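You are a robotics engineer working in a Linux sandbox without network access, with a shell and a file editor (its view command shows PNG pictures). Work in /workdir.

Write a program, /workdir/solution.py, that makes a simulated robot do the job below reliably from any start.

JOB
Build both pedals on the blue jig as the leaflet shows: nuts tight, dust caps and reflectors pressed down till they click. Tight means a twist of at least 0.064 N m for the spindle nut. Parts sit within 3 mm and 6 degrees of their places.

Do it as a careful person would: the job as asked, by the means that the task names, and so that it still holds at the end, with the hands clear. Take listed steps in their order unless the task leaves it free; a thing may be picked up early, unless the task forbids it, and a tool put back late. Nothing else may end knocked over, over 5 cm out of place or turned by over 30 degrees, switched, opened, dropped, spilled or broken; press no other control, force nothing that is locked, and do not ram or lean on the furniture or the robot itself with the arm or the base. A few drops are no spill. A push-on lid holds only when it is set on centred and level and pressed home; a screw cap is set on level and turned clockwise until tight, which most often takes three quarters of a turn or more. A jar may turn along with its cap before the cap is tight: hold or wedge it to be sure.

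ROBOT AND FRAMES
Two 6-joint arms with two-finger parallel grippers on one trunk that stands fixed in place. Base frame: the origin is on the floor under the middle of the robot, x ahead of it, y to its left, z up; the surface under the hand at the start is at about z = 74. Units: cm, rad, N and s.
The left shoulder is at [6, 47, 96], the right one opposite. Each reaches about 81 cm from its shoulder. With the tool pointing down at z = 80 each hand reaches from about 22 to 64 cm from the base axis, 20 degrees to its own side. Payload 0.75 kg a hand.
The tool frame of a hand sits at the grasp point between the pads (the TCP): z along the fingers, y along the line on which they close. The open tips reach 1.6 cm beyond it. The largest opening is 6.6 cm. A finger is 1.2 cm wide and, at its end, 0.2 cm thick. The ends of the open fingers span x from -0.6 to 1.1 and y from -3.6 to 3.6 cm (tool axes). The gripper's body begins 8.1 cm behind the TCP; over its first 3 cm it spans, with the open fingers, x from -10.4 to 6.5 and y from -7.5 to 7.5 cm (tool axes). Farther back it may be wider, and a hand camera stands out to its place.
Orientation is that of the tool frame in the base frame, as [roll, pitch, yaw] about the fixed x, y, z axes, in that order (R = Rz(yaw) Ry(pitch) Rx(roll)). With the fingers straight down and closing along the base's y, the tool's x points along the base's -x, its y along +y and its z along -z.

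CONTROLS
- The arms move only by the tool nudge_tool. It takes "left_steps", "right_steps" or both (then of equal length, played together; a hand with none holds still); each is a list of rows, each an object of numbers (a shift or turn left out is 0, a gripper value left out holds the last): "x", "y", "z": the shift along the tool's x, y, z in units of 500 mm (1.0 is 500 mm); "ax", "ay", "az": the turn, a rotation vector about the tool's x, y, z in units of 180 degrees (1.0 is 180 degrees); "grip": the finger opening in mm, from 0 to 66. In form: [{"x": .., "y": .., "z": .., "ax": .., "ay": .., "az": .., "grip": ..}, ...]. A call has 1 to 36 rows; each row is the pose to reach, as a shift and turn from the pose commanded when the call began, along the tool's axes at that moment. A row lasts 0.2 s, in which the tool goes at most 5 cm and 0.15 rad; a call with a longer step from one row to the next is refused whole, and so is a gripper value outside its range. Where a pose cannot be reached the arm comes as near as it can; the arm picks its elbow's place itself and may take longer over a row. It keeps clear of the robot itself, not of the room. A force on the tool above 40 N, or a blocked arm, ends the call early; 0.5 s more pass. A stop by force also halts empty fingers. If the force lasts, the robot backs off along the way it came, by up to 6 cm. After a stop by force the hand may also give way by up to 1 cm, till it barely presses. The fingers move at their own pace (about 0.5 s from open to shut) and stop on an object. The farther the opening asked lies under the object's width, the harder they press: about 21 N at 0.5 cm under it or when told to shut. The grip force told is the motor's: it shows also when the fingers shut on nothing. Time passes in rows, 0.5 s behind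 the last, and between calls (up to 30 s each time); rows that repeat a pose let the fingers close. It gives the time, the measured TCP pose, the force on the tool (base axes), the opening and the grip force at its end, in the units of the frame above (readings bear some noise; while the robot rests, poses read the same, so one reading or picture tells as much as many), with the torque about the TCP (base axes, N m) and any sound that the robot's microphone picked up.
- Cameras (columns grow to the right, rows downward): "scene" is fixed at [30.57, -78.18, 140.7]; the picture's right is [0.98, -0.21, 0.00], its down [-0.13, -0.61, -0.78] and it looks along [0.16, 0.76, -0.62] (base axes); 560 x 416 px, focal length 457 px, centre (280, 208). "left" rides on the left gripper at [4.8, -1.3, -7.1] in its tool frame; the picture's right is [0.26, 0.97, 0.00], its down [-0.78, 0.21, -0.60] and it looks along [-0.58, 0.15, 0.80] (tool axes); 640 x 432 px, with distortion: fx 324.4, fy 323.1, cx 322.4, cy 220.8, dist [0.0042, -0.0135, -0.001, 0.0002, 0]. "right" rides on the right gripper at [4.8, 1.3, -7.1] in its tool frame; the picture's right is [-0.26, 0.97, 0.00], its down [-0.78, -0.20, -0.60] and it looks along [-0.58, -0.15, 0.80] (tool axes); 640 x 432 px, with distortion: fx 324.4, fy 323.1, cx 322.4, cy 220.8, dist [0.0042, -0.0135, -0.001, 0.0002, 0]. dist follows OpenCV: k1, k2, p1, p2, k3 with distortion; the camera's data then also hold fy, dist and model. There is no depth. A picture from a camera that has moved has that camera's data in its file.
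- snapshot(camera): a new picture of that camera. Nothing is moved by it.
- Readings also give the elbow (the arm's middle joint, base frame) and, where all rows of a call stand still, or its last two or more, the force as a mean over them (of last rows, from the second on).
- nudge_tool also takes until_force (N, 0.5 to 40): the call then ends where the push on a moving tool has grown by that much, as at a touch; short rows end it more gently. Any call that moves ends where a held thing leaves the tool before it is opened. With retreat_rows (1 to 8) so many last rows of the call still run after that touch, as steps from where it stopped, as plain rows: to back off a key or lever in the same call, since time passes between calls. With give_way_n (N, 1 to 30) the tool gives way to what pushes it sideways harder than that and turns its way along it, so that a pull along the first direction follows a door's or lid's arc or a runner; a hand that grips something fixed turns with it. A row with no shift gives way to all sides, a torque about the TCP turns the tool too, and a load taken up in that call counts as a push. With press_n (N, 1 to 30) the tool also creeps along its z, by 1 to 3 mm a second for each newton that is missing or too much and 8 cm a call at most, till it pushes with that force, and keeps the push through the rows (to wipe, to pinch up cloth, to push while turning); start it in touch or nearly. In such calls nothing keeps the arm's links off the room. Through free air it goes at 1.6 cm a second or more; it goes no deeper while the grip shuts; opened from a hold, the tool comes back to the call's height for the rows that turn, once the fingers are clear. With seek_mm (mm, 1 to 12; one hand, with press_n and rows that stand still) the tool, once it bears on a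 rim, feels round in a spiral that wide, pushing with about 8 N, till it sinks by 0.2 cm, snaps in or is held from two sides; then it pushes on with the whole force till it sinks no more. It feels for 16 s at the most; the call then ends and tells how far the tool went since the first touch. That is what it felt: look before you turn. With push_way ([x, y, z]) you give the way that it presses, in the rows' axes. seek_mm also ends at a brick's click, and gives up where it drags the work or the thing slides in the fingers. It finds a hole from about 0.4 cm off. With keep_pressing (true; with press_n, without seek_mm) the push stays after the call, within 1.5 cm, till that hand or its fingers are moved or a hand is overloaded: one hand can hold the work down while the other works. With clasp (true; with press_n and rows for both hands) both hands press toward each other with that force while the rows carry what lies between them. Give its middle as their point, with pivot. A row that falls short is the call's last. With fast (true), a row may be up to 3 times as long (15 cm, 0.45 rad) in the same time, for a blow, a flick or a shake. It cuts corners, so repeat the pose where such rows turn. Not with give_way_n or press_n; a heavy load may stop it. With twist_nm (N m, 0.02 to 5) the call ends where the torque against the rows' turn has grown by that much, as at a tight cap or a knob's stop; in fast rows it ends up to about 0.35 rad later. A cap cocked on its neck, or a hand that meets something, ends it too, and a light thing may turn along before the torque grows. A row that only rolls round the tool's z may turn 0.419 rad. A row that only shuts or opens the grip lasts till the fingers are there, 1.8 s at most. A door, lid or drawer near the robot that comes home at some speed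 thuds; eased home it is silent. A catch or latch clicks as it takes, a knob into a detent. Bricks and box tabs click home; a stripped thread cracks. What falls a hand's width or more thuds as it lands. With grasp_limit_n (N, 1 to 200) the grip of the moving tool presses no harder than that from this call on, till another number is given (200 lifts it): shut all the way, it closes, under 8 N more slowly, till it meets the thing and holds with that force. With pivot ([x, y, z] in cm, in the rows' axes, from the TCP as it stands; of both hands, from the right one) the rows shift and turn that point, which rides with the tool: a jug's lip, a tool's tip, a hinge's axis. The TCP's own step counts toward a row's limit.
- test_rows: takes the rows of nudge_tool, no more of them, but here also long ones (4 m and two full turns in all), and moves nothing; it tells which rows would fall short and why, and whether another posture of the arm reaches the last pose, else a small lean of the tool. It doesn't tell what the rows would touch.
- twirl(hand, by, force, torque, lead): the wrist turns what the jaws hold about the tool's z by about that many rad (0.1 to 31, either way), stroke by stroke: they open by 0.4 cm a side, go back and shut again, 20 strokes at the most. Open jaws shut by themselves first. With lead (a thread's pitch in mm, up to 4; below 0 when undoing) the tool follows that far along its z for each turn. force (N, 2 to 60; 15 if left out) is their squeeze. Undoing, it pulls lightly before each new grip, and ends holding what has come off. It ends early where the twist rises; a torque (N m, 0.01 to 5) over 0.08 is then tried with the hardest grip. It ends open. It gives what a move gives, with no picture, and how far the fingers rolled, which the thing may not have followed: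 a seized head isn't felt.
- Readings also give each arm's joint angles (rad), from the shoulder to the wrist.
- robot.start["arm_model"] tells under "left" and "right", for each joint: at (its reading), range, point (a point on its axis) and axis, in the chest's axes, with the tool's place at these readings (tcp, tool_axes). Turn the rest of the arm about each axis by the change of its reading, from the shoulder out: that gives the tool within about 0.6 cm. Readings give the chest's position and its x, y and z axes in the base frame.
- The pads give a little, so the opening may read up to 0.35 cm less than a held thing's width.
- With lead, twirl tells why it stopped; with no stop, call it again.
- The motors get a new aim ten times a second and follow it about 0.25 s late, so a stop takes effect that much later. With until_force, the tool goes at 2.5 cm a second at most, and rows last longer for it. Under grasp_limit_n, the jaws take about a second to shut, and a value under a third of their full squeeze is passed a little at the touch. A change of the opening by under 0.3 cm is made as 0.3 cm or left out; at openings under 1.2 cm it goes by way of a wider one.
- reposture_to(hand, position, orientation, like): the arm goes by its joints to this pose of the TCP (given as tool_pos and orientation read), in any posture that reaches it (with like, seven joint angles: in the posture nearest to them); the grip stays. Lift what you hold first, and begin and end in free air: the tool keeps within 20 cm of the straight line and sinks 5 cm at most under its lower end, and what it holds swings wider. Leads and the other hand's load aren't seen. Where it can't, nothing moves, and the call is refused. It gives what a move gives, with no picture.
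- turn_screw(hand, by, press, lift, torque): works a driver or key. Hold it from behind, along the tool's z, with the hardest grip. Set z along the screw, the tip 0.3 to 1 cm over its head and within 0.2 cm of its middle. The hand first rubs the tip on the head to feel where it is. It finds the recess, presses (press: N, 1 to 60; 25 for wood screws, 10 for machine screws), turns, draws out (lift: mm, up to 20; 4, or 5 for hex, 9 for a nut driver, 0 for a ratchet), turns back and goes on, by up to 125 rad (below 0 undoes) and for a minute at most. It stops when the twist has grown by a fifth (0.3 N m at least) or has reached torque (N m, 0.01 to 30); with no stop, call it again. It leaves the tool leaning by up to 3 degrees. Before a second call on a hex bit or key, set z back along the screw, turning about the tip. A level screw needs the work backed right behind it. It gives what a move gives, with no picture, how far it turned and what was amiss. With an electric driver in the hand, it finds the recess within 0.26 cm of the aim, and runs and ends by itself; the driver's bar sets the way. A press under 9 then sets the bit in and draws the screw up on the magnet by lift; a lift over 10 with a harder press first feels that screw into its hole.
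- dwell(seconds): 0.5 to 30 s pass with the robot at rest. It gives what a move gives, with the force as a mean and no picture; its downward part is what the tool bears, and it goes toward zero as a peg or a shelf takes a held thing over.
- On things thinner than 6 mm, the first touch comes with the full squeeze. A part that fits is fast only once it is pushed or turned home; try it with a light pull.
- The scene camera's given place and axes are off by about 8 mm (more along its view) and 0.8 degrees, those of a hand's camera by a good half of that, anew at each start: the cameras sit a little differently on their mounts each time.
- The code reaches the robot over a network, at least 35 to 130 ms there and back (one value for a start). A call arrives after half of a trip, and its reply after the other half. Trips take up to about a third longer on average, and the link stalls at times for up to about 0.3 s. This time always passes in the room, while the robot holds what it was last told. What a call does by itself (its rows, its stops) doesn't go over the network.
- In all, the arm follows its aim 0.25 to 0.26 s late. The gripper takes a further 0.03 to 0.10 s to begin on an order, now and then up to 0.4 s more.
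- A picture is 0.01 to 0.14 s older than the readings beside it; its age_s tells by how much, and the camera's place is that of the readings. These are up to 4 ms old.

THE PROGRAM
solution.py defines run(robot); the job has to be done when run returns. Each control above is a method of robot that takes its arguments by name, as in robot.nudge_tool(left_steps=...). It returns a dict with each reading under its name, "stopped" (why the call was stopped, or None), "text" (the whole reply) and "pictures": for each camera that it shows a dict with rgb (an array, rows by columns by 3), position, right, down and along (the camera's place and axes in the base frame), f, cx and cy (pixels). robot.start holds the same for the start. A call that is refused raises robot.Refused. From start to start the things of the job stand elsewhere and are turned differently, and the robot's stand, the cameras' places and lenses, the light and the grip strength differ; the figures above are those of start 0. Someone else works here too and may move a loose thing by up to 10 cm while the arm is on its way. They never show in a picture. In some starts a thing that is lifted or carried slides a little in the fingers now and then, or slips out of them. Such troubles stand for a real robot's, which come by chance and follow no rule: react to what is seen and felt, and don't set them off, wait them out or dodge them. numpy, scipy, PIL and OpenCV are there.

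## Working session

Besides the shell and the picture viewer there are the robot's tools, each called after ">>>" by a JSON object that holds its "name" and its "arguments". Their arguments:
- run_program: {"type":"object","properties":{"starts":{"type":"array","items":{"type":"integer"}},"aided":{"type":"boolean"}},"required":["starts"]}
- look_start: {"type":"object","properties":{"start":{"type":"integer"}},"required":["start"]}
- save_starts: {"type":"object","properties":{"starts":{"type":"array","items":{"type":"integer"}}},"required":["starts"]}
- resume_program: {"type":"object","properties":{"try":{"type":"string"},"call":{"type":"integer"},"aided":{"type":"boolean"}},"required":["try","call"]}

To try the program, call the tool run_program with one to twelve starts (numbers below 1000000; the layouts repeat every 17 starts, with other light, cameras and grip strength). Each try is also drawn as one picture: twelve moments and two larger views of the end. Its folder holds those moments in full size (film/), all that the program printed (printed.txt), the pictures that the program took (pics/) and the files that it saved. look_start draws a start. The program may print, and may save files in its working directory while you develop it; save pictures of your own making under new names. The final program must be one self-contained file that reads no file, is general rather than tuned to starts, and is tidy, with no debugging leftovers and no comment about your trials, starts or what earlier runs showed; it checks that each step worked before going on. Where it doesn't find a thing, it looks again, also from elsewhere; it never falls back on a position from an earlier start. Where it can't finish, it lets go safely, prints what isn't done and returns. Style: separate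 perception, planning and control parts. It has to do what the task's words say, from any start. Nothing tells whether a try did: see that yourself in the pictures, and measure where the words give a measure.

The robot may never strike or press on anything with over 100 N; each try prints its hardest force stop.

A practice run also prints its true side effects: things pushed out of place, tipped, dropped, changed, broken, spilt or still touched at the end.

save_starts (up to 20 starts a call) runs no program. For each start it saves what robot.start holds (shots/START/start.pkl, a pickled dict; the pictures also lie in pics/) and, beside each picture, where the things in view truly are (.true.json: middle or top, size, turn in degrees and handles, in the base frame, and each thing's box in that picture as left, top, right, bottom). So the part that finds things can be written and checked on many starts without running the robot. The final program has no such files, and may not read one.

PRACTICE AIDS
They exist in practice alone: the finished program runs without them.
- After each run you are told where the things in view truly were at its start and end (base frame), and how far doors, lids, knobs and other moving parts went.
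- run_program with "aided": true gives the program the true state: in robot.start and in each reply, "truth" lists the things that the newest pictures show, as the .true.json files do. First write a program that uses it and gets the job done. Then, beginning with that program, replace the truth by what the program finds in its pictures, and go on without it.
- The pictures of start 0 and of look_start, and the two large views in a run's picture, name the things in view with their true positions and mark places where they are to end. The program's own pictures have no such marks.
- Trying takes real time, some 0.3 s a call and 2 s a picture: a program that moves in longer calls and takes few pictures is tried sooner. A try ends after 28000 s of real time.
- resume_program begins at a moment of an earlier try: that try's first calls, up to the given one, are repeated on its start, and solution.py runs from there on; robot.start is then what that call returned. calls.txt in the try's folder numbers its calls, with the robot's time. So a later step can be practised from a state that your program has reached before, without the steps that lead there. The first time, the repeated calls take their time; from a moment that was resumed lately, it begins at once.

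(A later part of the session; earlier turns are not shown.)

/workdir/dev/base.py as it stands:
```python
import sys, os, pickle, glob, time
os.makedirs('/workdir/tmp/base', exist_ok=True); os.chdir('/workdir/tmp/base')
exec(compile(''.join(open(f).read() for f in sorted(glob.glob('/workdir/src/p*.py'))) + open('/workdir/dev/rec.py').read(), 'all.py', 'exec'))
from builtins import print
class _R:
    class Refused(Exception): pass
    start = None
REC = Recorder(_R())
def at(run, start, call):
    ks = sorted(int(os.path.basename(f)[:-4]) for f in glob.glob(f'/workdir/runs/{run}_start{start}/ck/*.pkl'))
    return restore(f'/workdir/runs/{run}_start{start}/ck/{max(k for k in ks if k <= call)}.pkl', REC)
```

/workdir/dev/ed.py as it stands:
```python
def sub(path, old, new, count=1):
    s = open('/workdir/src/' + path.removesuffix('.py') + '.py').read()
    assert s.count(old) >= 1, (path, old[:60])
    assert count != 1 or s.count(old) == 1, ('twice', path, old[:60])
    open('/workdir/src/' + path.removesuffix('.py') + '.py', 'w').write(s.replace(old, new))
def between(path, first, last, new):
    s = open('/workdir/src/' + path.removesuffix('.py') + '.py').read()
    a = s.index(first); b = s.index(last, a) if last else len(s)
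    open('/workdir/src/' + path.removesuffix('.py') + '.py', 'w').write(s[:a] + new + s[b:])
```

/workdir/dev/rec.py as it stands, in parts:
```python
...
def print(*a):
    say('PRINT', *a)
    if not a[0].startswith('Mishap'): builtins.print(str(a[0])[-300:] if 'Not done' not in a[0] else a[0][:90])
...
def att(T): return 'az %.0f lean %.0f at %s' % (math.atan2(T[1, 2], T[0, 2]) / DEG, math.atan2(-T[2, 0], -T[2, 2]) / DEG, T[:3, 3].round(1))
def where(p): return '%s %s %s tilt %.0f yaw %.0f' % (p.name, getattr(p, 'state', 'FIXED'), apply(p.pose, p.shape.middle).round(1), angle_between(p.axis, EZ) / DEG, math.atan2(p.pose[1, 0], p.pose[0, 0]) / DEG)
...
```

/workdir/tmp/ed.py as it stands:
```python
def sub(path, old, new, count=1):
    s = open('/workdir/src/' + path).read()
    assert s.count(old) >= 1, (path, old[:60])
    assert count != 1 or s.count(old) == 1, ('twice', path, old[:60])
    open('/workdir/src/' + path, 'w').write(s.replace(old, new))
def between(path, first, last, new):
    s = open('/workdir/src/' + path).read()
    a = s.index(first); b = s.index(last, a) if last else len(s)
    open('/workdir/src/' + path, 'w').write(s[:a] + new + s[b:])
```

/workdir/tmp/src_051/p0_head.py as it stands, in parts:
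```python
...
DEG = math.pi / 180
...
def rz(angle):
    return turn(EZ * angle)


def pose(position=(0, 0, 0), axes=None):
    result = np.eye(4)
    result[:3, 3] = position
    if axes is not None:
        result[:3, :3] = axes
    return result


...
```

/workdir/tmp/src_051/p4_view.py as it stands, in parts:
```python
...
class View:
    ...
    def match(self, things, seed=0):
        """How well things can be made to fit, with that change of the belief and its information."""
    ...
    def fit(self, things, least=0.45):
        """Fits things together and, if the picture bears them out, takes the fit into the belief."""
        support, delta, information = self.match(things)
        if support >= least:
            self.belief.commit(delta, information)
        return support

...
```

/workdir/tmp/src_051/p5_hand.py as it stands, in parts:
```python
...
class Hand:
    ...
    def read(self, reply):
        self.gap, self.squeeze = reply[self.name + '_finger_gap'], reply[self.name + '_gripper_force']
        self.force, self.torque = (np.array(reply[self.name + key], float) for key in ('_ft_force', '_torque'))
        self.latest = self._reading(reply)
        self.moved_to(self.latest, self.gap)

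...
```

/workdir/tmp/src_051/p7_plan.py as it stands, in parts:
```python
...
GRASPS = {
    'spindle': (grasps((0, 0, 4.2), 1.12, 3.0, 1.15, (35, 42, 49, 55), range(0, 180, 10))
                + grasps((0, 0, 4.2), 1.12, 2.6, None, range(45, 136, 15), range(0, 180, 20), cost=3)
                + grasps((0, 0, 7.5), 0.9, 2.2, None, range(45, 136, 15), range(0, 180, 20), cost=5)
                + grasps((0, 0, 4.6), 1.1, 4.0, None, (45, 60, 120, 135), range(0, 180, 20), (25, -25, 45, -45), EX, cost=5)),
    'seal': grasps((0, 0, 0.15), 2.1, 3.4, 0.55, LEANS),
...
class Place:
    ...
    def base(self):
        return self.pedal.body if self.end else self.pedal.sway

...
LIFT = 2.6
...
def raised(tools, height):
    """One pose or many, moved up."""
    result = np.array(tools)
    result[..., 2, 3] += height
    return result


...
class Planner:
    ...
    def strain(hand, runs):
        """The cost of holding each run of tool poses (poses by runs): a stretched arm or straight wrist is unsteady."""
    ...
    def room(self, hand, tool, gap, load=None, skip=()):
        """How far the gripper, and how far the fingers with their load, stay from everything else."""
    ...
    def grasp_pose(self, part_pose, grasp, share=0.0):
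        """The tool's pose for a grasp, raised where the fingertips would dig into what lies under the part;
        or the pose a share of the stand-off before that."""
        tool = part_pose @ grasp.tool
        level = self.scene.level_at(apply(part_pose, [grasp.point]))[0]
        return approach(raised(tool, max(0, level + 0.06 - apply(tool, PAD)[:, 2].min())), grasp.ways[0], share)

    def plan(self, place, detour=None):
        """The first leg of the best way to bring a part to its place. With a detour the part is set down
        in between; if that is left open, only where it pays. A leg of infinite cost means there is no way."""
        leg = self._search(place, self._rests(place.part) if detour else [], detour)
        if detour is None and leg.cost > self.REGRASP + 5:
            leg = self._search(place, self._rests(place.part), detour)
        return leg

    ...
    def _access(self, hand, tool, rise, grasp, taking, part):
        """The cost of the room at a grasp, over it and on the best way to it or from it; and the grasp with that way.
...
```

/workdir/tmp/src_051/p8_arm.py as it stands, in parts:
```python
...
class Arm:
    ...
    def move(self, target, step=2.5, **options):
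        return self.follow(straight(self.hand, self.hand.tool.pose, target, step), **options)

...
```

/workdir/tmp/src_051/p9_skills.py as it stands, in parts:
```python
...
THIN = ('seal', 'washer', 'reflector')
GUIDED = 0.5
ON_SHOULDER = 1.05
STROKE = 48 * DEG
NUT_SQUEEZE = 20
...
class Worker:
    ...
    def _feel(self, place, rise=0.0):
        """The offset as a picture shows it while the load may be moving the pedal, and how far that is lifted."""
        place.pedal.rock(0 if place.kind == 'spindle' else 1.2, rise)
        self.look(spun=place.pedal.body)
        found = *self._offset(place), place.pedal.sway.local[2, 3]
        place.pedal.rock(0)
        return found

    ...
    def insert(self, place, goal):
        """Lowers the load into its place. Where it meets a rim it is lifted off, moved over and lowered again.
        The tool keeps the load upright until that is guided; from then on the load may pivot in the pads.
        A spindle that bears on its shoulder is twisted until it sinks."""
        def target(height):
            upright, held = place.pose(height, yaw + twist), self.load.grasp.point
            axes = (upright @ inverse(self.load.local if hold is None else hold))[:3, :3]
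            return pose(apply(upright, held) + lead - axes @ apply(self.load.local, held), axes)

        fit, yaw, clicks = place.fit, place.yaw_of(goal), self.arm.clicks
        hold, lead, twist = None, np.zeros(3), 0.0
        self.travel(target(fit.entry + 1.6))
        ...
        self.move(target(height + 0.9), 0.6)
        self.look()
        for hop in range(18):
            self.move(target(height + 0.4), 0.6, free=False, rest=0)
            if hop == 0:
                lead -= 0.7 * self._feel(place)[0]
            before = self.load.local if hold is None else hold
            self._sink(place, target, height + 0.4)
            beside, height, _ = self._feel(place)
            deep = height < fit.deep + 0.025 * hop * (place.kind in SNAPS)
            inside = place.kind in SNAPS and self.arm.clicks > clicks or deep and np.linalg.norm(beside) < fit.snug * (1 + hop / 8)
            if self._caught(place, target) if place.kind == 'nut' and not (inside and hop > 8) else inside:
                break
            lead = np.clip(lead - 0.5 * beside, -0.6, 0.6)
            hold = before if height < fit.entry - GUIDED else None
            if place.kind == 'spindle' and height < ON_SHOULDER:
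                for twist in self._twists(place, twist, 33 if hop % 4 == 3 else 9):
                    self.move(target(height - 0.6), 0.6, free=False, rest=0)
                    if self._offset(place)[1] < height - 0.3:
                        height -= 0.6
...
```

```bash
cd /workdir; sed -n '1,69p;88,341p' src/p7_plan.py
```

```text
# ======================================================================================
# Planning: how parts are held and where they go
# ======================================================================================

def tool_axes(azimuth, lean):
    """Fingers that lean from straight down toward an azimuth. The camera rides below them and sees
    the work from the side; with a lean under zero it rides above them and sees the work from the top."""
    return rz(azimuth + math.pi * (lean < 0)) @ ry(math.pi - lean)


PAD = np.array([(x, 0, FINGER_TIP - back) for back in np.arange(0, 3, 0.04)
                for x in np.arange(-0.17 - 0.35 * back, 0.83 + 0.11 * back, 0.04)])


def pad_point(axes, depth):
    """The middle of the pads at a depth over their lowest corner, in the tool's frame."""
    heights = PAD @ axes[2]
    return PAD[np.abs(heights - heights.min() - depth) < 0.04].mean(0)


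def pad_pose(point, axes, depth):
    return pose(point - axes @ pad_point(axes, depth), axes)


# The tool's pose on a part, the point held, the turn that the closing fingers give the part, and the ways
# in which the hand may come: from 0, along the fingers, to 1, straight down.
Grasp = collections.namedtuple('Grasp', 'tool point width opening skew cost ways')


def grasps(point, width, opening, depth, leans, azimuths=(0,), skews=(0,), about=EZ, cost=0.0):
    """Grasps of a point from many ways, in degrees; with no depth, by the very ends of the fingers.
    They are skewed about z for a part that stands, and about x for one that lies."""
    result = []
    for lean, sign, azimuth, skew in itertools.product(leans, (1, -1), azimuths, skews):
        vector = rz(azimuth * DEG) @ about * skew * DEG
        axes = turn(vector) @ tool_axes(azimuth * DEG, sign * lean * DEG)
        pad = pad_point(axes * np.sign(90 - lean), depth) if depth else np.array([0.3, 0, 1.2])
        result.append(Grasp(pose(point - axes @ pad, axes), np.array(point, float), width, opening, vector,
                            cost + (skew / 14) ** 2, (0, 0.5, 1) if depth else (0,)))
    return result


# The grasps with a cost are for parts that stand awkwardly or have fallen over.
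LEANS, SKEWS = (26, 33, 40, 47, 54), (0, 10, -10, 20, -20)
GRASPS = {
    'spindle': (grasps((0, 0, 4.2), 1.12, 3.0, 1.15, (35, 42, 49, 55), range(0, 180, 10))
                + grasps((0, 0, 4.2), 1.12, 2.6, None, range(45, 136, 15), range(0, 180, 20), cost=3)
                + grasps((0, 0, 7.5), 0.9, 2.2, None, range(45, 136, 15), range(0, 180, 20), cost=5)
                + grasps((0, 0, 4.6), 1.1, 4.0, None, (45, 60, 120, 135), range(0, 180, 20), (25, -25, 45, -45), EX, cost=5)),
    'seal': grasps((0, 0, 0.15), 2.1, 3.4, 0.55, LEANS),
    'inner bearing': grasps((0, 0, 0.25), 2.14, 3.4, 0.65, LEANS),
    'outer bearing': grasps((0, 0, 0.25), 1.62, 3.0, 0.5, LEANS),
    'washer': grasps((0, 0, 0.1), 1.6, 3.0, 0.45, LEANS),
    'nut': (grasps((0, 0, 0.3), 1.3, 2.8, 0.5, LEANS, (30,), SKEWS)
            + grasps((0, 0, 0.3), 1.4, 2.8, None, (40, 50, 60, 75, 90, 110), cost=8)),
    'cap': (grasps((0, 0, 1.1), 2.58, 4.0, 0.7, (*LEANS, 61, 68, 126, 133, 140))
            + grasps((0, 0, 1.5), 2.58, 3.8, 0.5, range(38, 54, 2), (0, 5), cost=2)),
    'reflector': (grasps((0, 0, 3.2), 0.42, 2.4, 0.6, (24, 30, 36, 42, 48), (90,))
                  + grasps((0, 0, 3.2), 1.28, 3.6, None, (35, 45, 60, 90, 120, 135, 145), (0,), (0, 25, -25, 45, -45), EX, cost=12)),
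    'body': (grasps((0, 0, 8.0), 2.04, 4.5, 1.1, (12, *LEANS, 61), skews=SKEWS)
             + grasps((2.6, 0, 7.9), 1.98, 4.5, 0.9, (*LEANS, 61), (0, 180), SKEWS, cost=2)
             + grasps((0, 0, 8.65), 2.06, 3.4, 0.22, (40, 47, 54, 61, 68), range(40, 150, 10), cost=4)
             + grasps((0, 0, 5.7), 1.82, 3.2, None, (58, 64, 70), (90,), cost=7)
             + grasps((0, 0, 2.9), 1.82, 3.2, None, (90, 110, 122), (90,), cost=9)
             + grasps((0, 0, 0.2), 2.56, 3.8, None, (112, 125, 140), (70, 90, 110), cost=9)
             + grasps((2.6, 0, 1.1), 1.98, 4.0, None, (125, 135, 145), (0, 180), (0, 15, -15), cost=5)
             + grasps((-3.7, 0, 4.5), 1.98, 4.8, None, (45, 60, 90, 120, 135), (0,), (0, 25, -25), EX, cost=9))}
GRIP_LIMITS = {'seal': 8, 'cap': 22}



class Place:
    """Where a part of a kind belongs on a pedal; reflectors have one at each end of the body."""

    def __init__(self, pedal, kind, part, end=0):
        self.pedal, self.kind, self.part, self.end, self.fit = pedal, kind, part, end, FITS[kind]
        self.yaws = np.arange(0, {'body': 180, 'nut': 60}.get(kind, 1), 10) * DEG
        self.clicked, self.wrench, self.done = False, None, False

    def __str__(self):
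        return f"the {'left' if self.pedal.side > 0 else 'right'} pedal's {self.kind}"

    @property
    def base(self):
        return self.pedal.body if self.end else self.pedal.sway

    @property
    def outward(self):
        """The way in which a reflector's channel is open; nothing for other places."""
        return self.end * self.base.pose[:3, 0]

    def local(self, height, yaw=0.0):
        return pose((self.end * CHANNEL_X, 0, height), rz(yaw))

    def pose(self, height, yaw=0.0):
        return self.base.pose @ self.local(height, yaw)

    def yaw_of(self, part_pose):
        return math.atan2(*(inverse(self.base.pose) @ part_pose)[1::-1, 0])

    def take(self, yaw):
        """From now on the part is expected at rest in this place."""
        doubt = spread(0.01, [0.1, 0.1, 0]) if self.kind == 'spindle' else spread([0.03, 0.03, 0.06], [0.4, 0.4, 3])
        self.part.reset(self.base, self.local(SNAPS[self.kind].home if self.clicked else self.fit.seat, yaw), doubt)
        self.part.state = 'built'


# ======================================================================================
# Planning: reach, room and ways
# ======================================================================================

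def gripper_points(side):
    """Points on the gripper's bar, housing and cameras, in the tool's frame."""
    def prism(half, corners):
        return np.array([(x, y, z) for y in (-half, half) for x, z in corners], float), 'black'

    return Shape([box((-3.2, 2.9), 7.6, (-11.1, -8.1), 'black'), box(3, 4, (-23, -11.1), 'black'),
                  prism(2.3, ((-10.5, -9.4), (-6.4, -11.3), (-11.7, -12), (-7.6, -13.9))),
                  prism(2, ((-7, -11.5), (-7.6, -13.9), (-2.5, -11.5), (-2.5, -15))),
                  box((3.9, 6.5), (-1.3 * side - 1.2, -1.3 * side + 1.2), (-9.3, -6.7), 'black')]).surface(1.1)


GRIPPER = {side: gripper_points(side) for side in (1, -1)}
FINGER = finger_shape(1).surface(0.7)
STAND_FRONT, STAND_TOP = 18.0, 85.0
STAND_OFF = 7.0
LIFT = 2.6
RUN_UP = 14 * DEG


@functools.cache
def load_points(kind):
    return SHAPES[kind].surface(0.9)


def raised(tools, height):
    """One pose or many, moved up."""
    result = np.array(tools)
    result[..., 2, 3] += height
    return result


def backed(tools, way):
    """One pose of the tool or many, drawn back along the fingers."""
    return tools @ pose(-way * EZ)


def approach(tool, way, share):
    """The pose that lies a share of the stand-off before a grasp, on one of its ways."""
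    return shifted(tool, share * (STAND_OFF - 2 * way) * unit(way * EZ - (1 - way) * tool[:3, 2]))


def push_pose(body_pose, angle, way, end, axes):
    """The tool's pose at which shut fingertips touch one end of a body that has turned by an angle, to turn it on one way."""
    frame = body_pose @ pose(axes=rz(angle))
    ahead = frame[:3, 1] * end * way
    tips = np.vstack([(PAD + np.outer(0.18 + 0.43 * (FINGER_TIP - PAD[:, 2]), EY)) * [1, side, 1] for side in (1, -1)]) @ axes.T
    tips = tips[tips[:, 2] < tips[:, 2].min() + 0.65]
    middle = np.array([*tips[:, :2].mean(0), tips[:, 2].min()])
    contact = apply(frame, (4.0 * end, -0.99 * end * way, FRAME_TOP - 0.65))
    return pose(contact - middle - ahead * ((tips - middle) @ ahead).max(), axes)


def blend(start, end, share):
    """The pose that lies a share of the way from start to end."""
    rotation = turn(share * turn_vector(end[:3, :3] @ start[:3, :3].T)) @ start[:3, :3]
    return pose(start[:3, 3] + share * (end[:3, 3] - start[:3, 3]), rotation)


def steps_between(start, end, shift, angle):
    """How many steps of a shift and an angle at most lie between two poses, as a fraction."""
    far = np.linalg.norm(end[:3, 3] - start[:3, 3]) / shift
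    return max(far, np.linalg.norm(turn_vector(end[:3, :3] @ start[:3, :3].T)) / angle)


def misgiving(tool, failures):
    """The cost of a pose of the tool for being like some at which it has failed."""
    return sum(6 / (1 + steps_between(tool, failed, 1.0, 0.2) ** 4) for failed in failures)


def straight(hand, start, end, step):
    """Joint readings along the straight way of the true tool from one pose to another."""
    count = max(1, math.ceil(steps_between(start, end, step, step * 0.045)))
    return [hand.kinematics.confine(hand.joints_for(blend(start, end, (k + 1) / count))) for k in range(count)]


def paced(hand, corners, step):
    """Joint readings through others, with even steps of the tool that start and end gently."""
    fine = np.vstack([np.linspace(a, b, math.ceil(np.abs(b - a).max() / 0.06) + 2)[:-1]
                      for a, b in zip(corners, corners[1:])] + [corners[-1]])
    tools = [hand.tool_at(q) for q in fine]
    way = np.cumsum([0] + [steps_between(a, b, step, 0.135) + 1e-9 for a, b in zip(tools, tools[1:])])
    count = math.ceil(way[-1]) + 1
    steps = np.minimum(1, np.minimum(np.arange(count) + 1, count - np.arange(count)) / 2)
    marks = np.cumsum(steps) * way[-1] / steps.sum()
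    return list(np.column_stack([np.interp(marks, way, column) for column in fine.T]))


# The first leg of a part's way: who takes it how, where it goes, and whether that is its place.
Leg = collections.namedtuple('Leg', 'cost hand grasp target final')


class Planner:
    """Weighs poses by how easily an arm reaches them and how much room they leave."""

    REGRASP = 9.0

    def __init__(self, scene):
        self.scene = scene

    @staticmethod
    def strain(hand, runs):
        """The cost of holding each run of tool poses (poses by runs): a stretched arm or straight wrist is unsteady."""
        q = hand.joints_for(np.asarray(runs))
        cost = (0.89 / np.maximum(q[..., 2], 0.1)) ** 5 + (0.25 / np.maximum(q[..., 4], 0.01)) ** 2
        cost += np.sum((np.maximum(np.abs(q[..., 3:]) - [1.4, 1.75, 2.5], 0) / [0.7, 0.2, 0.35]) ** 2, axis=-1)
        cost += (np.maximum(q[..., 1] - 1.16, 0) / 0.03) ** 2
        smooth = np.abs(np.diff(q, axis=0)).max(axis=(0, -1), initial=0) < 1.4
        return np.where(hand.kinematics.allows(q).all(0) & smooth, (cost.max(0) + cost[0]) / 2, np.inf)

    @staticmethod
    def _points(hand, tool, gap, load):
        """Points on the gripper with the forearm, and on the fingers with their load."""
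        elbow, wrist = hand.kinematics.forward(hand.joints_for(tool))[1][2:4] + hand.shoulder
        forearm = np.linspace(wrist, elbow, 12)[:, None] + 4.5 * np.vstack([np.eye(3), -np.eye(3)])
        tips = [(FINGER + gap / 2 * EY) * [1, side, 1] for side in (1, -1)]
        tips += [apply(load.local, load_points(load.name))] if load else []
        return np.vstack([apply(tool, GRIPPER[hand.side]), *forearm]), apply(tool, np.vstack(tips))

    def room(self, hand, tool, gap, load=None, skip=()):
        """How far the gripper, and how far the fingers with their load, stay from everything else."""
        bulk, tips = self._points(hand, tool, gap, load)
        points = np.vstack([bulk, tips])
        free = np.concatenate([bulk[:, 2], tips[:, 2] + 0.5]) - self.scene.floor
        free = np.minimum(free, np.maximum(points[:, 0] - STAND_FRONT, points[:, 2] - STAND_TOP))
        for thing in self.scene.things:
            if thing not in skip and thing.parent is not hand.tool:
                local = apply(inverse(thing.pose), points)
                near = np.linalg.norm(local - thing.shape.middle, axis=1) < thing.shape.radius + 3
                if near.any():
                    free[near] = np.minimum(free[near], thing.shape.distance(local[near]))
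        return free[:len(bulk)].min(), free[len(bulk):].min()

    def apart(self, hand, tool):
        """How far an arm stays from the other one as that stands now."""
        other = self.scene.other(hand)
        return cdist(*(np.vstack(self._points(one, at, one.gap, None))[::5] for one, at in ((hand, tool), (other, other.tool.pose)))).min()

    def crowding(self, hand, tools, gap, skip=()):
        """The cost of the least room at some poses."""
        cost = 0.0
        for tool in tools:
            bulk, tips = self.room(hand, tool, gap, skip=skip)
            if bulk < 0.3 or tips < -0.1:
                return np.inf
            cost = max(cost, (max(1.6 - bulk, 0) / 0.5) ** 2 + (max(0.5 - tips, 0) / 0.3) ** 2)
        return cost

    def choose(self, runs, costs, gap, hands=None, skip=()):
        """The cost, hand and index of the best of many runs of tool poses (poses by runs)."""
        hands, runs, best = hands or self.scene.hands, np.asarray(runs), (np.inf, None, None)
        totals = np.array([self.strain(hand, runs) + costs for hand in hands])
        for h, k in zip(*np.unravel_index(np.argsort(totals, axis=None)[:300], totals.shape)):
            if totals[h, k] >= best[0] - 0.2:
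                break
            total = totals[h, k] + self.crowding(hands[h], runs[:, k], gap, skip)
            best = (total, hands[h], k) if total < best[0] else best
        if best[1] is None:
            raise Mishap('neither hand gets there')
        return best

    def _aloft(self, hand, tool, height, gap, load):
        """A pose raised until nothing hangs under a height, and drawn in and righted as far as the arm needs."""
        tool = raised(tool, max(0, height - np.vstack(self._points(hand, tool, gap, load))[:, 2].min()))
        wrist = tool[:3, 3] - Kinematics.HAND * tool[:3, 2] - hand.shoulder
        excess = np.hypot(*wrist[:2]) - math.sqrt(max(58.8 ** 2 - wrist[2] ** 2, 400))
        return hand.tool_at(hand.kinematics.confine(hand.joints_for(shifted(tool, -max(excess, 0) * unit(wrist * [1, 1, 0])))))

    def route(self, hand, target, gap, load=None):
        """Joint readings on the lowest way to a pose that keeps well clear of everything."""
        def room_at(tool):
            return min(*self.room(hand, tool, gap, load), self.apart(hand, tool) - 4)

        start, best = hand.tool.pose, (-np.inf, None)
        ends = [(end[:3, 3], room_at(end) - 0.3) for end in (start, target)]
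        for height in (0, 80, 85, 91, 94, 98, 102):
            first, last = (self._aloft(hand, end, height, gap, load) if height else end for end in (start, target))
            rise = [hand.joints, *straight(hand, start, first, 2)]
            drop = [hand.joints_for(last), *straight(hand, last, target, 2)]
            legs = ((rise, 3.0), ([rise[-1], drop[0]], 4.2), (drop, 3.0))
            path = [q for corners, step in legs if np.abs(corners[-1] - corners[0]).max() > 0.004
                    for q in paced(hand, corners, step)] or drop[-1:]
            margin, toll = 0.0, 0.015 * max(height - 80, 0)
            for tool in map(hand.tool_at, path):
                need = min(2.2, *(room + 0.25 * np.linalg.norm(tool[:3, 3] - at) for at, room in ends))
                margin = min(margin, room_at(tool) - need)
                if margin - toll < best[0]:
                    break
            best = max(best, (margin - toll, path), key=lambda pair: pair[0])
            if margin == 0:
                break
        if best[0] < -1.9:
            raise Mishap('no free way leads there')
        return best[1]

    def vantage(self, point, distance, sight=-EZ, hands=None):
        """A hand and a pose from which its camera sees a point, about along a line of sight.
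        It keeps away from the other hand if that holds a part."""
        options = []
        for hand in hands or self.scene.hands:
            axes = [tool_axes(azimuth * DEG, lean * DEG) for azimuth in range(-120, 121, 12) for lean in range(-59, 45, 8)]
            cameras = np.array([pose(axes=one) for one in axes]) @ hand.mount
            tools = np.array([pose(point - distance * camera[:3, 2] - camera[:3, 3], one) for camera, one in zip(cameras, axes)])
            costs = 30 * (1 - cameras[:, :3, 2] @ unit(sight)) + 0.3 * np.abs(hand.joints_for(tools) - hand.joints).max(1)
            if any(part.holder is self.scene.other(hand) for part in self.scene.parts):
                costs += [np.inf if self.apart(hand, tool) < 8 else 0 for tool in tools]
            with contextlib.suppress(Mishap):
                cost, _, k = self.choose([tools], costs, 6.6, [hand])
                options.append((cost, hand, tools[k]))
        if not options:
            raise Mishap('neither hand gets a view there')
        return min(options, key=lambda option: option[0])[1:]
```

```bash
cd /workdir; sed -n '368,490p' src/p7_plan.py; sed -n 1,52p src/p2_things.py
```

```text
    def _rests(self, part):
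        """Poses in which a part may be set down on clear spots of the table. A body that has fallen over
        may be laid down, and a spindle keeps the side up that is up now."""
        ways = RESTS[part.name] + (LANDINGS['body'][:2] if part.name == 'body' and part.axis[2] < 0.5 else [])
        if part.name == 'spindle':
            ways = [axes @ rz(math.atan2(part.pose[2, 1], -part.pose[2, 0])) for axes in ways]
        grid = np.array([(x, y, TABLE + 0.3) for x in np.arange(29.0, 52) for y in np.arange(-54.0, 55)])
        reach = max(part.shape.radius, 2.0) + 2.5
        for thing in self.scene.things:
            if thing is not part:
                grid = grid[thing.shape.distance(apply(inverse(thing.pose), grid), reach) >= reach]
        spots = {tuple(grid[np.argmin(np.linalg.norm(grid[:, :2] - wish, axis=1)), :2])
                 for wish in ((34, 0), (41, 0), (38, 9), (38, -9), (48, 48), (48, -48)) if len(grid)}
        return [resting(part.shape, rz(yaw) @ axes, np.array([*spot, TABLE])) for spot in sorted(spots) for axes in ways
                for yaw in np.arange(0, 360 if abs(axes[2, 2]) < 0.5 else PERIODS.get(part.name, 1), 20) * DEG]

    def parking(self, part):
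        """The pose on the table in which a held part is set down most easily; if need be, just as it hangs."""
        rests = self._rests(part)
        low = part.pose[2, 3] - apply(part.pose, part.shape.points)[:, 2].min()
        hanging = [pose((*rest[:2, 3], TABLE + low), part.pose[:3, :3]) for rest in rests[::3]]
        tools = np.reshape(rests + hanging, (-1, 4, 4)) @ inverse(part.local)
        costs = (np.arccos(np.clip(-tools[:, 2, 2], -1, 1)) / 0.7) ** 4 + 30 * (np.arange(len(tools)) >= len(rests))
        return (rests + hanging)[self.choose([raised(tools, 0.5), raised(tools, LIFT)], costs, part.grasp.opening, [part.holder])[2]]

    def grasp_pose(self, part_pose, grasp, share=0.0):
        """The tool's pose for a grasp, raised where the fingertips would dig into what lies under the part;
        or the pose a share of the stand-off before that."""
        tool = part_pose @ grasp.tool
        level = self.scene.level_at(apply(part_pose, [grasp.point]))[0]
        return approach(raised(tool, max(0, level + 0.06 - apply(tool, PAD)[:, 2].min())), grasp.ways[0], share)

    def plan(self, place, detour=None):
        """The first leg of the best way to bring a part to its place. With a detour the part is set down
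        in between; if that is left open, only where it pays. A leg of infinite cost means there is no way."""
        leg = self._search(place, self._rests(place.part) if detour else [], detour)
        if detour is None and leg.cost > self.REGRASP + 5:
            leg = self._search(place, self._rests(place.part), detour)
        return leg

    def _search(self, place, rests, detour):
        """Finds the cheapest chain of grasps over a part's poses; room is only checked along chains that look best."""
        part, fit, hands = place.part, place.fit, self.scene.hands
        holds = GRASPS[part.name] + ([part.grasp._replace(tool=inverse(part.local))] if part.state == 'held' else [])
        spins = np.array([pose(axes=rz(yaw * DEG)) for yaw in range(0, 360, PERIODS.get(part.name, 10))])
        poses, stops = np.array([part.pose, *rests, *(place.pose(fit.release + 0.4, yaw) for yaw in place.yaws)]), len(rests) + 1
        tools = poses[:, None, None] @ (spins @ np.array([hold.tool for hold in holds])[:, None])
        rises = np.where(np.arange(len(poses)) < stops, LIFT, fit.entry + 0.8 - fit.release)

        tilt, slope = np.arccos(np.clip(-tools[..., 2, 2], -1, 1)) / DEG, np.abs(tools[..., 2, 1])
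        attitude = (np.maximum(tilt - 45, 0) / 15) ** 2 + (slope / 0.2) ** 2
        attitude[stops:] = ((tilt[stops:] - abs(fit.lean)) / 14) ** 2 + fit.other_way * (tools[stops:, ..., 2, 0] * fit.lean > 0)
        attitude[stops:] += (part.name == 'body') * np.abs(place.yaws - math.pi / 2)[:, None, None]
        attitude[stops:] += 40 * (tools[stops:, ..., :3, 2] @ place.outward > 0.3)
        attitude[1:stops] += self.REGRASP
        usable = (tilt < 74) & (slope < 0.45)
        cost = np.full((len(hands), *usable.shape), np.inf)
        some = tools[usable]
        for h, hand in enumerate(hands):
            runs = [backed(some, STAND_OFF), some, raised(some, rises[np.nonzero(usable)[0]])]
            cost[h][usable] = self.strain(hand, runs[1:]) + attitude[usable] + np.minimum(0.1 * self.strain(hand, runs[:2]), 4)
        checked, fitted = np.zeros(cost.shape, bool), {}
        if part.state == 'held':
            cost[:, 0], checked[:, 0] = np.inf, True
            cost[hands.index(part.holder), 0, -1, 0] = 0

        for _ in range(600):
            chain, total = self._cheapest(cost, stops, np.array([hold.cost for hold in holds]), detour)
            fresh = [index for index in chain if not checked[index]]
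            if not fresh:
                break
            for h, p, g, s in fresh:
                tool = self.grasp_pose(poses[p] @ spins[s], holds[g]) if p < stops else tools[p, g, s]
                extra, fitted[h, p, g, s] = self._access(hands[h], tool, rises[p], holds[g], p == 0, part)
                cost[h, p, g, s] += extra
                checked[h, p, g, s] = True
        if fresh or not chain:
            return Leg(np.inf, None, None, None, False)
        (h, _, g, s), (_, p, _, t) = chain[:2]
        grasp = fitted.get(chain[0], holds[g])
        grasp = grasp._replace(tool=spins[s] @ grasp.tool, point=apply(spins[s], grasp.point), skew=apply(spins[s], grasp.skew))
        return Leg(total, hands[h], grasp, tools[p, g, t] @ inverse(grasp.tool), p >= stops)

    def _access(self, hand, tool, rise, grasp, taking, part):
        """The cost of the room at a grasp, over it and on the best way to it or from it; and the grasp with that way.
        A grasp like one that has failed costs more. Where things stand close beside a loose part, the fingers open less."""
        toll, opening = 0.0, grasp.opening
        if taking and part.parent is None:
            toll, opening = min((extra + (max(0.6 - self.room(hand, raised(tool, 0.55), gap, skip=[part])[1], 0) / 0.15) ** 2, gap)
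                                for extra, gap in ((0, opening), (1.5, grasp.width + 0.9 + 3 * np.linalg.norm(grasp.skew))))
        toll += taking * misgiving(tool, part.failures)
        gap, best = opening - 0.4 * (not taking), (np.inf, 0)
        least = self.crowding(hand, [tool, raised(tool, rise / 2), raised(tool, rise)], gap, [part])
        for way in grasp.ways if taking else (0,):
            run = [approach(tool, way, share) for share in (0.5, 1)]
            if least + 2 * way < best[0] and hand.reaches(run[1]):
                best = min(best, (max(least, self.crowding(hand, run, gap, [part])) + 2 * way, way))
        return best[0] + toll, grasp._replace(opening=opening, ways=best[1:])

    @staticmethod
    def _cheapest(cost, stops, grasp_costs, detour):
        """The indices (hand, pose, grasp, spin) of takes and puts from the first pose to a pose beyond stops, and their cost."""
        def onward(end=None):
            return (least + value[:, None])[:, 1:end].min(1, initial=np.inf) + grasp_costs

        least, value = cost.min(3), np.where(np.arange(cost.shape[1]) < stops, np.inf, 0)
        for _ in range(2 * (stops > 1)):
            value[:stops] = (least[:, :stops] + onward()[:, None]).min(axis=(0, 2))
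        end = stops if detour else None
        total, chain, p = (least[:, 0] + onward(end)).min(), [], 0
        while p < stops and np.isfinite(total) and len(chain) < 8:
            h, g = np.unravel_index(np.argmin(least[:, p] + onward(end)), least[:, p].shape)
            following = 1 + np.argmin((least[h, :, g] + value)[1:end])
            chain += [(h, at, g, np.argmin(cost[h, at, g])) for at in (p, following)]
            p, end = following, None
        return chain, total


TABLE = 74.0
TRAY_HEIGHT = 1.4
JIG_TOP = 3.1
SOCKET_Y = 6.8
SOCKET_FLOOR = 1.2
PEG_HEIGHT = 0.9
SPINDLE_LENGTH = 12.6
SHOULDER_RADIUS = 0.88
HALF_FLAT = 31.5 * DEG
FRAME_TOP = 8.31
CHANNEL_X = 4.3
REFLECTOR_LENGTH = 6.2
WASHER_RADIUS = 0.8
NUT_HOME = 11.67
NUT_PITCH = 0.125
CAP_HEIGHT = 2.0
FINGER_TIP = 1.6

# Where the left tray holds its parts, from the middle of its row of rings; the right one mirrors it.
TRAY_PLACES = {'spindle': (15.2, -8.7, 0), 'seal': (0, -8.7, PEG_HEIGHT), 'inner bearing': (0, -2.9, PEG_HEIGHT),
               'outer bearing': (0, 2.9, PEG_HEIGHT), 'washer': (0, 8.7, PEG_HEIGHT), 'nut': (7.2, -8.7, PEG_HEIGHT),
               'reflector 1': (7.2, 3.1, 0), 'reflector 2': (7.2, 8.9, 0)}


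def tray_shape(side):
    solids = [box((-3.47, 19.42), (-12.34 * side, 12.56 * side), (-TRAY_HEIGHT, 0), 'wood'),
              cylinder(1.7, (0, 0.37), 'white', (15.26, 4.32 * side)),
              cylinder(0.5, (0, 2.4), 'white', (15.26, 4.32 * side), 8)]
    for name, (x, y, z) in TRAY_PLACES.items():
        y *= side
        if z:
            solids.append(cylinder(0.6, (0, z - 0.01), 'steel', (x, y), 8))
        else:
            half_x, half_y, top = (1.3, 1.4, 1.5) if name == 'spindle' else (1.1, 0.7, 1.4)
            solids.append(box((x - half_x, x + half_x), (y - half_y, y + half_y), (0, top), 'wood'))
    return Shape(solids, outlined=2)


def jig_shape():
    """The plate, the block, its sockets and screws, and last the place of its lettering."""
    solids = [box(3.59, 10.81, (0, 0.5), 'plate'), box(1.83, 9.2, (0.5, JIG_TOP), 'jig')]
    for end in (-1, 1):
        solids.append(box(0.77, (end * SOCKET_Y - 0.89, end * SOCKET_Y + 0.89), (1, JIG_TOP + 0.003), 'socket'))
        solids += [cylinder(0.44, (0.1, 0.56), 'screw', (x, end * 10.01), 12) for x in (-2.81, 2.81)]
    return Shape(solids + [box(0.8, 3.6, (1, JIG_TOP + 0.003), 'jig')], outlined=len(solids))


def leaflet_shape():
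    """The leaning card, from the middle of its foot."""
    corners = [(x + back, y, z) for x, z in ((0, 0), (15, 26)) for y in (-21.2, 21.2) for back in (0, 0.4)]
    return Shape([(np.array(corners, float), 'white')])
```

```bash
cd /workdir; cat > dev/bs.py <<'EOF'
import sys, glob, re, collections, numpy as np
D = collections.defaultdict(list)
for run in [r for a in sys.argv[1:] for r in sorted(glob.glob(f'/workdir/runs/{a}_start*'))]:
    kind = None; seq = []
    def close(ok):
        global seq
        if seq: D[kind].append((run[-3:], seq[0][0], ok, seq))
        seq = []
    for l in open(run + '/log.txt'):
        if '== BUILD' in l: close('?'); kind = re.search(r"pedal's (.*) t=", l)[1]
        m = re.match(r'#(\d+)  feel \[(.*?)\] h ([-\d.]+)', l)
        if m: seq.append((int(m[1]), np.linalg.norm(np.array(m[2].split(), float)), float(m[3])))
        if 'confirms True' in l: close('ok')
        if 'MISHAP' in l: close('bad')
for k, v in D.items():
    mx = np.array([max(b for _, b, _ in s[1:] or s) for *_, s in v]); last = np.array([s[-1][1] for *_, s in v])
    print(k, len(v), 'max beside pct', np.percentile(mx, [50, 90, 97]).round(1), 'last', np.percentile(last, [50, 90, 100]).round(1))
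    for (st, n, ok, s), m in zip(v, mx):
        if m > 5: print('    ', st, n, ok, ' '.join('%.1f@%.1f' % x[1:] for x in s[:12]))
EOF
python dev/bs.py 051; python dev/bs.py 049 050 | grep -v "^reflector" | head -50 | cut -c1-170
```

```text
spindle 25 max beside pct [ 0.8  5.6 23.6] last [ 0.8  1.6 69.4]
     169 85 ok 4.5@2.6 5.5@1.9 1.5@0.1
     170 53 ok 0.7@2.3 1.4@0.9 4.7@1.1 5.8@1.9 1.5@1.2 1.7@0.8 3.2@1.0 1.0@0.2
     175 52 bad 69.4@5.0
     176 89 ok 3.4@2.5 5.8@1.9 1.3@0.1
seal 24 max beside pct [1.1 2.2 2.5] last [1.1 2.1 2.3]
inner bearing 24 max beside pct [0.9 1.9 2.7] last [0.9 1.5 2. ]
body 25 max beside pct [ 2.8  5.2 13.1] last [ 1.6  3.  31.3]
     168 317 bad 31.3@8.8
     169 314 ok 2.1@13.0 6.0@11.1 1.9@2.8
     171 321 ok 0.1@12.9 5.6@11.1 0.1@2.7
outer bearing 24 max beside pct [1.9 2.6 3.2] last [0.5 1.  1.3]
washer 24 max beside pct [0.9 2.8 3.2] last [0.6 0.9 1.3]
nut 24 max beside pct [1.4 2.5 3.8] last [0.6 1.3 2.1]
     174 574 ok 1.9@12.8 2.2@12.7 1.8@12.8 5.7@12.7 2.1@13.0 1.3@12.6 0.6@12.8 0.6@12.6 0.7@12.6 0.6@12.5 0.4@12.6 0.3@12.6
cap 29 max beside pct [0.6 3.2 3.2] last [0.6 1.3 2.5]
reflector 46 max beside pct [1.2 3.6 9.7] last [0.8 1.4 9.6]
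     169 1294 bad 2.5@8.5 6.5@8.1 8.6@5.8 8.8@5.5 8.8@5.5 9.0@5.6 9.0@5.6 9.9@5.6 9.8@5.7 9.8@5.7 9.6@5.6 9.9@5.7
     177 1400 bad 2.2@8.3 8.5@7.4 9.2@5.5 9.3@5.5 8.8@5.4 9.0@5.4 8.7@5.4 8.9@5.4 8.7@5.4 8.9@5.4 8.7@5.4 7.6@5.4
     177 1659 bad 4.8@9.0 3.6@8.3 1.7@8.2 6.9@7.2 10.9@5.7 8.6@5.6 9.1@5.8 9.4@5.5 9.4@5.5 9.2@5.1 9.5@5.0 9.5@5.2
spindle 51 max beside pct [0.9 3.5 4.7] last [0.5 1.1 1.8]
     157 91 ok 5.3@2.3 5.8@1.9 3.5@1.9 0.6@0.5 1.1@0.2
seal 48 max beside pct [1.5 2.2 2.6] last [1.5 2.2 2.8]
inner bearing 48 max beside pct [1.  5.7 6.7] last [0.9 1.7 2.2]
     155 286 ok 1.5@13.4 5.8@11.3 2.4@11.4 0.8@11.4 1.4@11.4 2.1@11.4 2.2@11.3 1.6@3.2
     156 240 ok 3.2@13.2 8.9@12.6 4.1@12.6 1.7@3.2
     158 211 ok 1.7@13.4 5.6@11.5 0.9@3.2
     160 290 ok 1.3@13.3 7.1@11.5 0.9@3.1
     161 244 ok 2.1@13.4 6.0@11.5 3.4@11.5 0.6@11.5 1.8@3.2
     162 427 ok 2.2@12.7 5.8@11.6 1.3@3.2
body 48 max beside pct [2.5 5.1 6.5] last [1.3 2.8 3.8]
     146 362 ? 4.0@13.6 5.0@12.2 1.5@2.7
     147 417 ? 2.1@12.7 8.0@2.5 1.1@2.6
     152 383 ? 2.5@13.2 6.1@12.3 2.1@12.2 0.7@2.8
     159 319 ok 1.5@13.3 5.0@12.3 2.0@2.8
     160 389 ok 0.7@13.4 5.3@12.4 0.2@2.8
     161 347 ok 2.9@13.3 2.8@11.1 6.8@2.6 2.8@2.6
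     164 326 ok 1.6@13.2 5.5@12.2 2.8@3.0 1.3@2.9
outer bearing 48 max beside pct [1.8 3.2 3.7] last [0.6 1.  1.2]
washer 48 max beside pct [1.9 2.9 3.3] last [0.6 0.8 1.1]
nut 47 max beside pct [1.9 3.2 3.6] last [0.8 1.6 3.3]
     152 867 ? 5.8@13.4 5.4@12.8 2.2@13.4 0.7@12.3 0.7@12.2
cap 47 max beside pct [0.9 2.4 3.7] last [0.6 0.9 1.1]
     149 1237 ? 1.2@8.9 2.5@8.2 25.4@3.4 6.9@3.6 6.2@3.6 5.4@3.6
     149 1313 ? 2.7@9.0 5.9@8.2 5.5@8.2 2.6@8.5 5.6@8.2 2.6@8.5 3.3@8.5 2.3@8.5 6.1@8.2 5.7@8.6 3.1@8.5 0.2@8.6
     150 1281 bad 2.7@8.9 5.5@8.0 1.5@7.9 5.2@8.5 1.9@8.5 3.1@8.5 2.2@8.5 1.0@8.3 0.6@8.3 2.7@8.4 1.0@8.4 1.6@8.4
     151 1171 ? 3.3@8.6 2.4@8.4 4.2@8.1 6.0@8.2 3.1@3.4
     152 1470 bad 2.1@8.4 1.7@8.1 5.9@7.9 1.8@3.5
     153 1240 bad 1.7@8.8 2.6@8.4 2.7@8.4 0.6@8.3 0.3@8.3 1.7@8.4 0.9@8.4 8.5@8.0 8.0@8.1 4.8@8.3 5.4@8.4 9.2@8.0
     153 1300 bad 3.3@8.4 3.7@8.4 2.6@8.4 8.3@8.1 1.5@8.3 2.5@8.4 0.8@8.4 8.9@8.1 5.2@8.2 5.3@8.2 1.2@8.4 0.4@8.3
     153 1360 bad 1.1@8.6 1.1@8.4 0.3@8.3 0.9@8.3 0.4@8.3 1.7@8.3 0.3@8.3 1.0@8.3 1.3@8.3 1.4@8.3 0.7@8.3 2.2@8.3
     153 1423 bad 3.4@8.5 3.0@8.3 8.3@8.0 0.7@8.2 1.3@8.3 0.8@8.2 1.5@8.2 0.9@8.2 0.6@8.2 1.4@8.2 1.0@8.1 0.2@8.1
     153 1484 bad 0.7@8.7 1.2@8.1 1.3@8.1 0.4@8.1 9.1@7.8 0.6@7.9 9.9@8.2 3.4@8.1 4.1@8.1 1.5@8.1 0.8@8.1 1.0@8.1
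     153 1549 bad 7.2@8.8 3.6@8.1 6.8@8.1 2.5@8.1 1.9@8.1 1.3@8.1 1.0@8.1 0.9@8.1 0.8@8.1 0.8@8.1 1.1@8.1 1.8@8.1
     153 1677 bad 8.8@8.5 11.9@2.9 10.1@2.8 9.6@2.7 13.5@2.6 13.7@2.6 13.8@2.6 14.0@2.6 12.3@2.5 12.9@2.5 13.3@2.4 13.5@2.4
     153 1741 bad 5.6@8.5 13.7@2.8 10.9@2.9 12.3@2.8 11.1@2.8 14.1@2.7 14.0@2.6 14.0@2.6 11.2@2.8 8.8@2.9 14.1@2.8 13.9@2.7
     157 1383 ok 1.0@8.9 5.5@6.0 7.1@6.0 7.3@6.2 7.0@6.2 7.8@6.2 8.4@6.2 8.0@6.2 8.0@6.2 8.4@6.2 8.1@6.2 8.2@6.2
     160 1591 bad 5.2@8.2
     161 2054 bad 0.5@8.9 4.4@6.4 6.3@7.2 2.3@6.9 2.0@6.6
     161 2622 bad 21.9@10.5 27.3@9.0 19.9@9.4 19.5@9.4 12.9@10.0 9.3@10.3 11.3@10.2 10.0@10.4 10.6@10.6 13.3@10.2 10.7@10.3 12.6@10.3
     161 2689 bad 18.0@9.6 20.5@9.0 17.1@9.1 14.0@9.4 13.6@9.4 13.9@9.4 13.4@9.7 12.3@9.9 12.3@10.2 8.6@10.3 10.6@10.1 7.4@10.4
     161 2756 bad 15.2@9.6 17.5@8.9 13.2@9.2 11.7@9.4 12.3@9.4 10.4@9.8 10.0@9.7 11.9@9.7 10.4@10.0 7.5@10.1 10.6@9.8 12.8@9.5
     161 2822 bad 9.5@11.5 15.8@10.2 13.4@10.1 14.4@9.9 12.5@10.2 9.9@10.5 7.2@10.9 10.2@10.7 13.1@10.7 9.6@11.0 8.7@11.1 8.1@11.2
     161 2903 bad 2.2@9.1 1.5@7.1 2.3@7.0 6.7@6.7 1.9@7.1 3.4@7.1 0.8@7.0 1.3@6.9 2.0@7.0 0.6@6.9 0.8@7.0 0.9@6.9
     162 1531 bad 35.7@4.8 29.4@4.1 51.7@0.6 22.3@4.2 43.7@4.6 46.1@3.2 39.9@4.6 44.7@3.2 43.5@2.1 39.5@3.4 41.9@3.7 42.7@4.7
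     163 1408 bad 0.8@8.8 0.9@8.7 3.0@8.8 2.6@8.8 1.2@8.8 1.9@8.8 1.0@8.8 2.7@8.7 1.9@8.8 1.1@8.8 1.4@8.7 0.9@8.7
     164 1353 bad 2.8@9.1 1.5@8.6 1.0@8.6 4.2@8.4 0.4@8.6 1.5@8.6 1.0@8.6 4.0@8.7 1.1@8.6 0.8@8.6 1.5@8.6 0.8@8.6
```

```bash
cd /workdir/dev; python - <<'EOF'
from ed import *
sub('p9_skills', '''GUIDED = 0.5
''', '''GUIDED = 0.5
ASTRAY = 0.55
''')
sub('p9_skills', '''        A spindle that bears on its shoulder is twisted until it sinks."""''', '''        A spindle that bears on its shoulder is twisted until it sinks. A reflector that has slid off
        its rim is lifted straight up and stays in the hand, for a new start."""''')
sub('p9_skills', '''            beside, height, _ = self._feel(place)
            deep =''', '''            beside, height, _ = self._feel(place)
            if place.end and np.linalg.norm(beside) > ASTRAY:
                return self.move(raised(self.hand.tool.pose, fit.entry + 1.6 - height), 0.6, free=False)
            deep =''')
EOF
cd ..; cat > tmp/t6.py <<'EOF'
exec(open('/workdir/dev/base.py').read())
for start, call in ((169, 1468), (177, 1553), (177, 1802)):
    job = at('051', start, call); sc, pl = job.scene, job.planner
    place = [p for p in job.places if not p.done and p.part.parent is None][-1 if call > 1700 else 0]; part = place.part; part.state = 'free'
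    print(start, where(part), 'axis', part.axis, 'jig', sc.jig.position, 'leaflet', sc.leaflet.position, [round(p.yaw / DEG) for p in sc.pedals.values()])
    rows = []
    for hand in sc.hands:
        for g, hold in enumerate(GRASPS['reflector']):
            for s in (0, 180):
                T = part.pose @ pose(axes=rz(s * DEG)); tool = pl.grasp_pose(T, hold)
                tilt, slope = math.acos(-tool[2, 2]) / DEG, abs(tool[2, 1])
                if tilt < 74 and slope < 0.45:
                    st = pl.strain(hand, [[tool], [raised(tool, LIFT)]])[0]
                    rows.append((hand.name, round(st, 1), round(tilt), att(tool)[:18], np.round(pl.room(hand, tool, hold.opening, skip=[part]), 1), np.round(pl._access(hand, tool, LIFT, hold, True, part)[0], 1)) if np.isfinite(st) else None)
    print(len(rows), 'usable;', sum(r is not None for r in rows), 'reachable')
    for r in sorted(filter(None, rows), key=lambda r: r[1] + min(r[-1], 500))[:8]: print('   ', *r)
    print('   plan', pl.plan(place).cost)
EOF
OMP_NUM_THREADS=1 python tmp/t6.py
```

```text
169 reflector free [66.3  6.6 74.1] tilt 92 yaw 123 axis [ 0.65 -0.76 -0.03] jig [54.3   1.15 74.01] leaflet [71.53 -2.85 74.01] [45, 48]
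140 usable; 5 reachable
    left 1.7 53 az -50 lean -53 at [-1.7 -0.1] inf
    left 2.1 53 az -50 lean 53 at  [-0.5 -0.1] inf
    left 2.2 54 az -24 lean 54 at  [-1.   0.5] inf
    left 2.3 54 az -24 lean -54 at [-1.8 -0.2] inf
    left 4.6 44 az -24 lean -44 at [-0.5  0.5] inf
   plan inf
177 reflector free [52.5 13.4 74.3] tilt 88 yaw 89 axis [-0.99  0.12  0.03] jig [54.42  0.58 74.01] leaflet [74.93 -9.53 74.01] [-108, 59]
140 usable; 25 reachable
    left 0.2 61 az 26 lean -60 at  [-3.8 -0.7] inf
    left 0.2 61 az 26 lean 60 at [ [-1.3 -0.7] inf
    left 0.2 45 az 8 lean -43 at [ [ 0.3 -0.7] inf
    left 0.2 45 az 8 lean 43 at [5 [ 0.9 -0.5] inf
    left 0.2 32 az 18 lean -28 at  [ 0.7 -0.7] inf
    left 0.2 32 az 18 lean 28 at [ [-0.2 -0.6] inf
    left 0.3 55 az 3 lean -53 at [ [-2.2 -0.7] inf
    left 0.3 55 az 3 lean 53 at [5 [-0.2 -0.6] inf
   plan inf
177 reflector free [62.4 -6.4 74.2] tilt 91 yaw -108 axis [ 0.55  0.84 -0.01] jig [54.4   0.54 74.02] leaflet [74.91 -9.57 74.01] [-108, 128]
140 usable; 11 reachable
    right 0.7 55 az 11 lean 55 at [ [-0.8 -0.8] inf
    right 0.7 55 az 11 lean -55 at  [-2.  -1.1] inf
    right 0.8 54 az 57 lean 54 at [ [-0.7 -0.6] inf
    right 0.8 54 az 57 lean -54 at  [-1.9 -0.4] inf
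    right 0.9 44 az 57 lean -44 at  [-0.6 -0.3] inf
    right 0.9 45 az 11 lean -45 at  [-0.7 -0.4] inf
    right 1.0 44 az 57 lean 44 at [ [-0.3 -0.3] inf
    right 1.1 45 az 11 lean 45 at [ [-0.4 -0.2] inf
   plan inf
```

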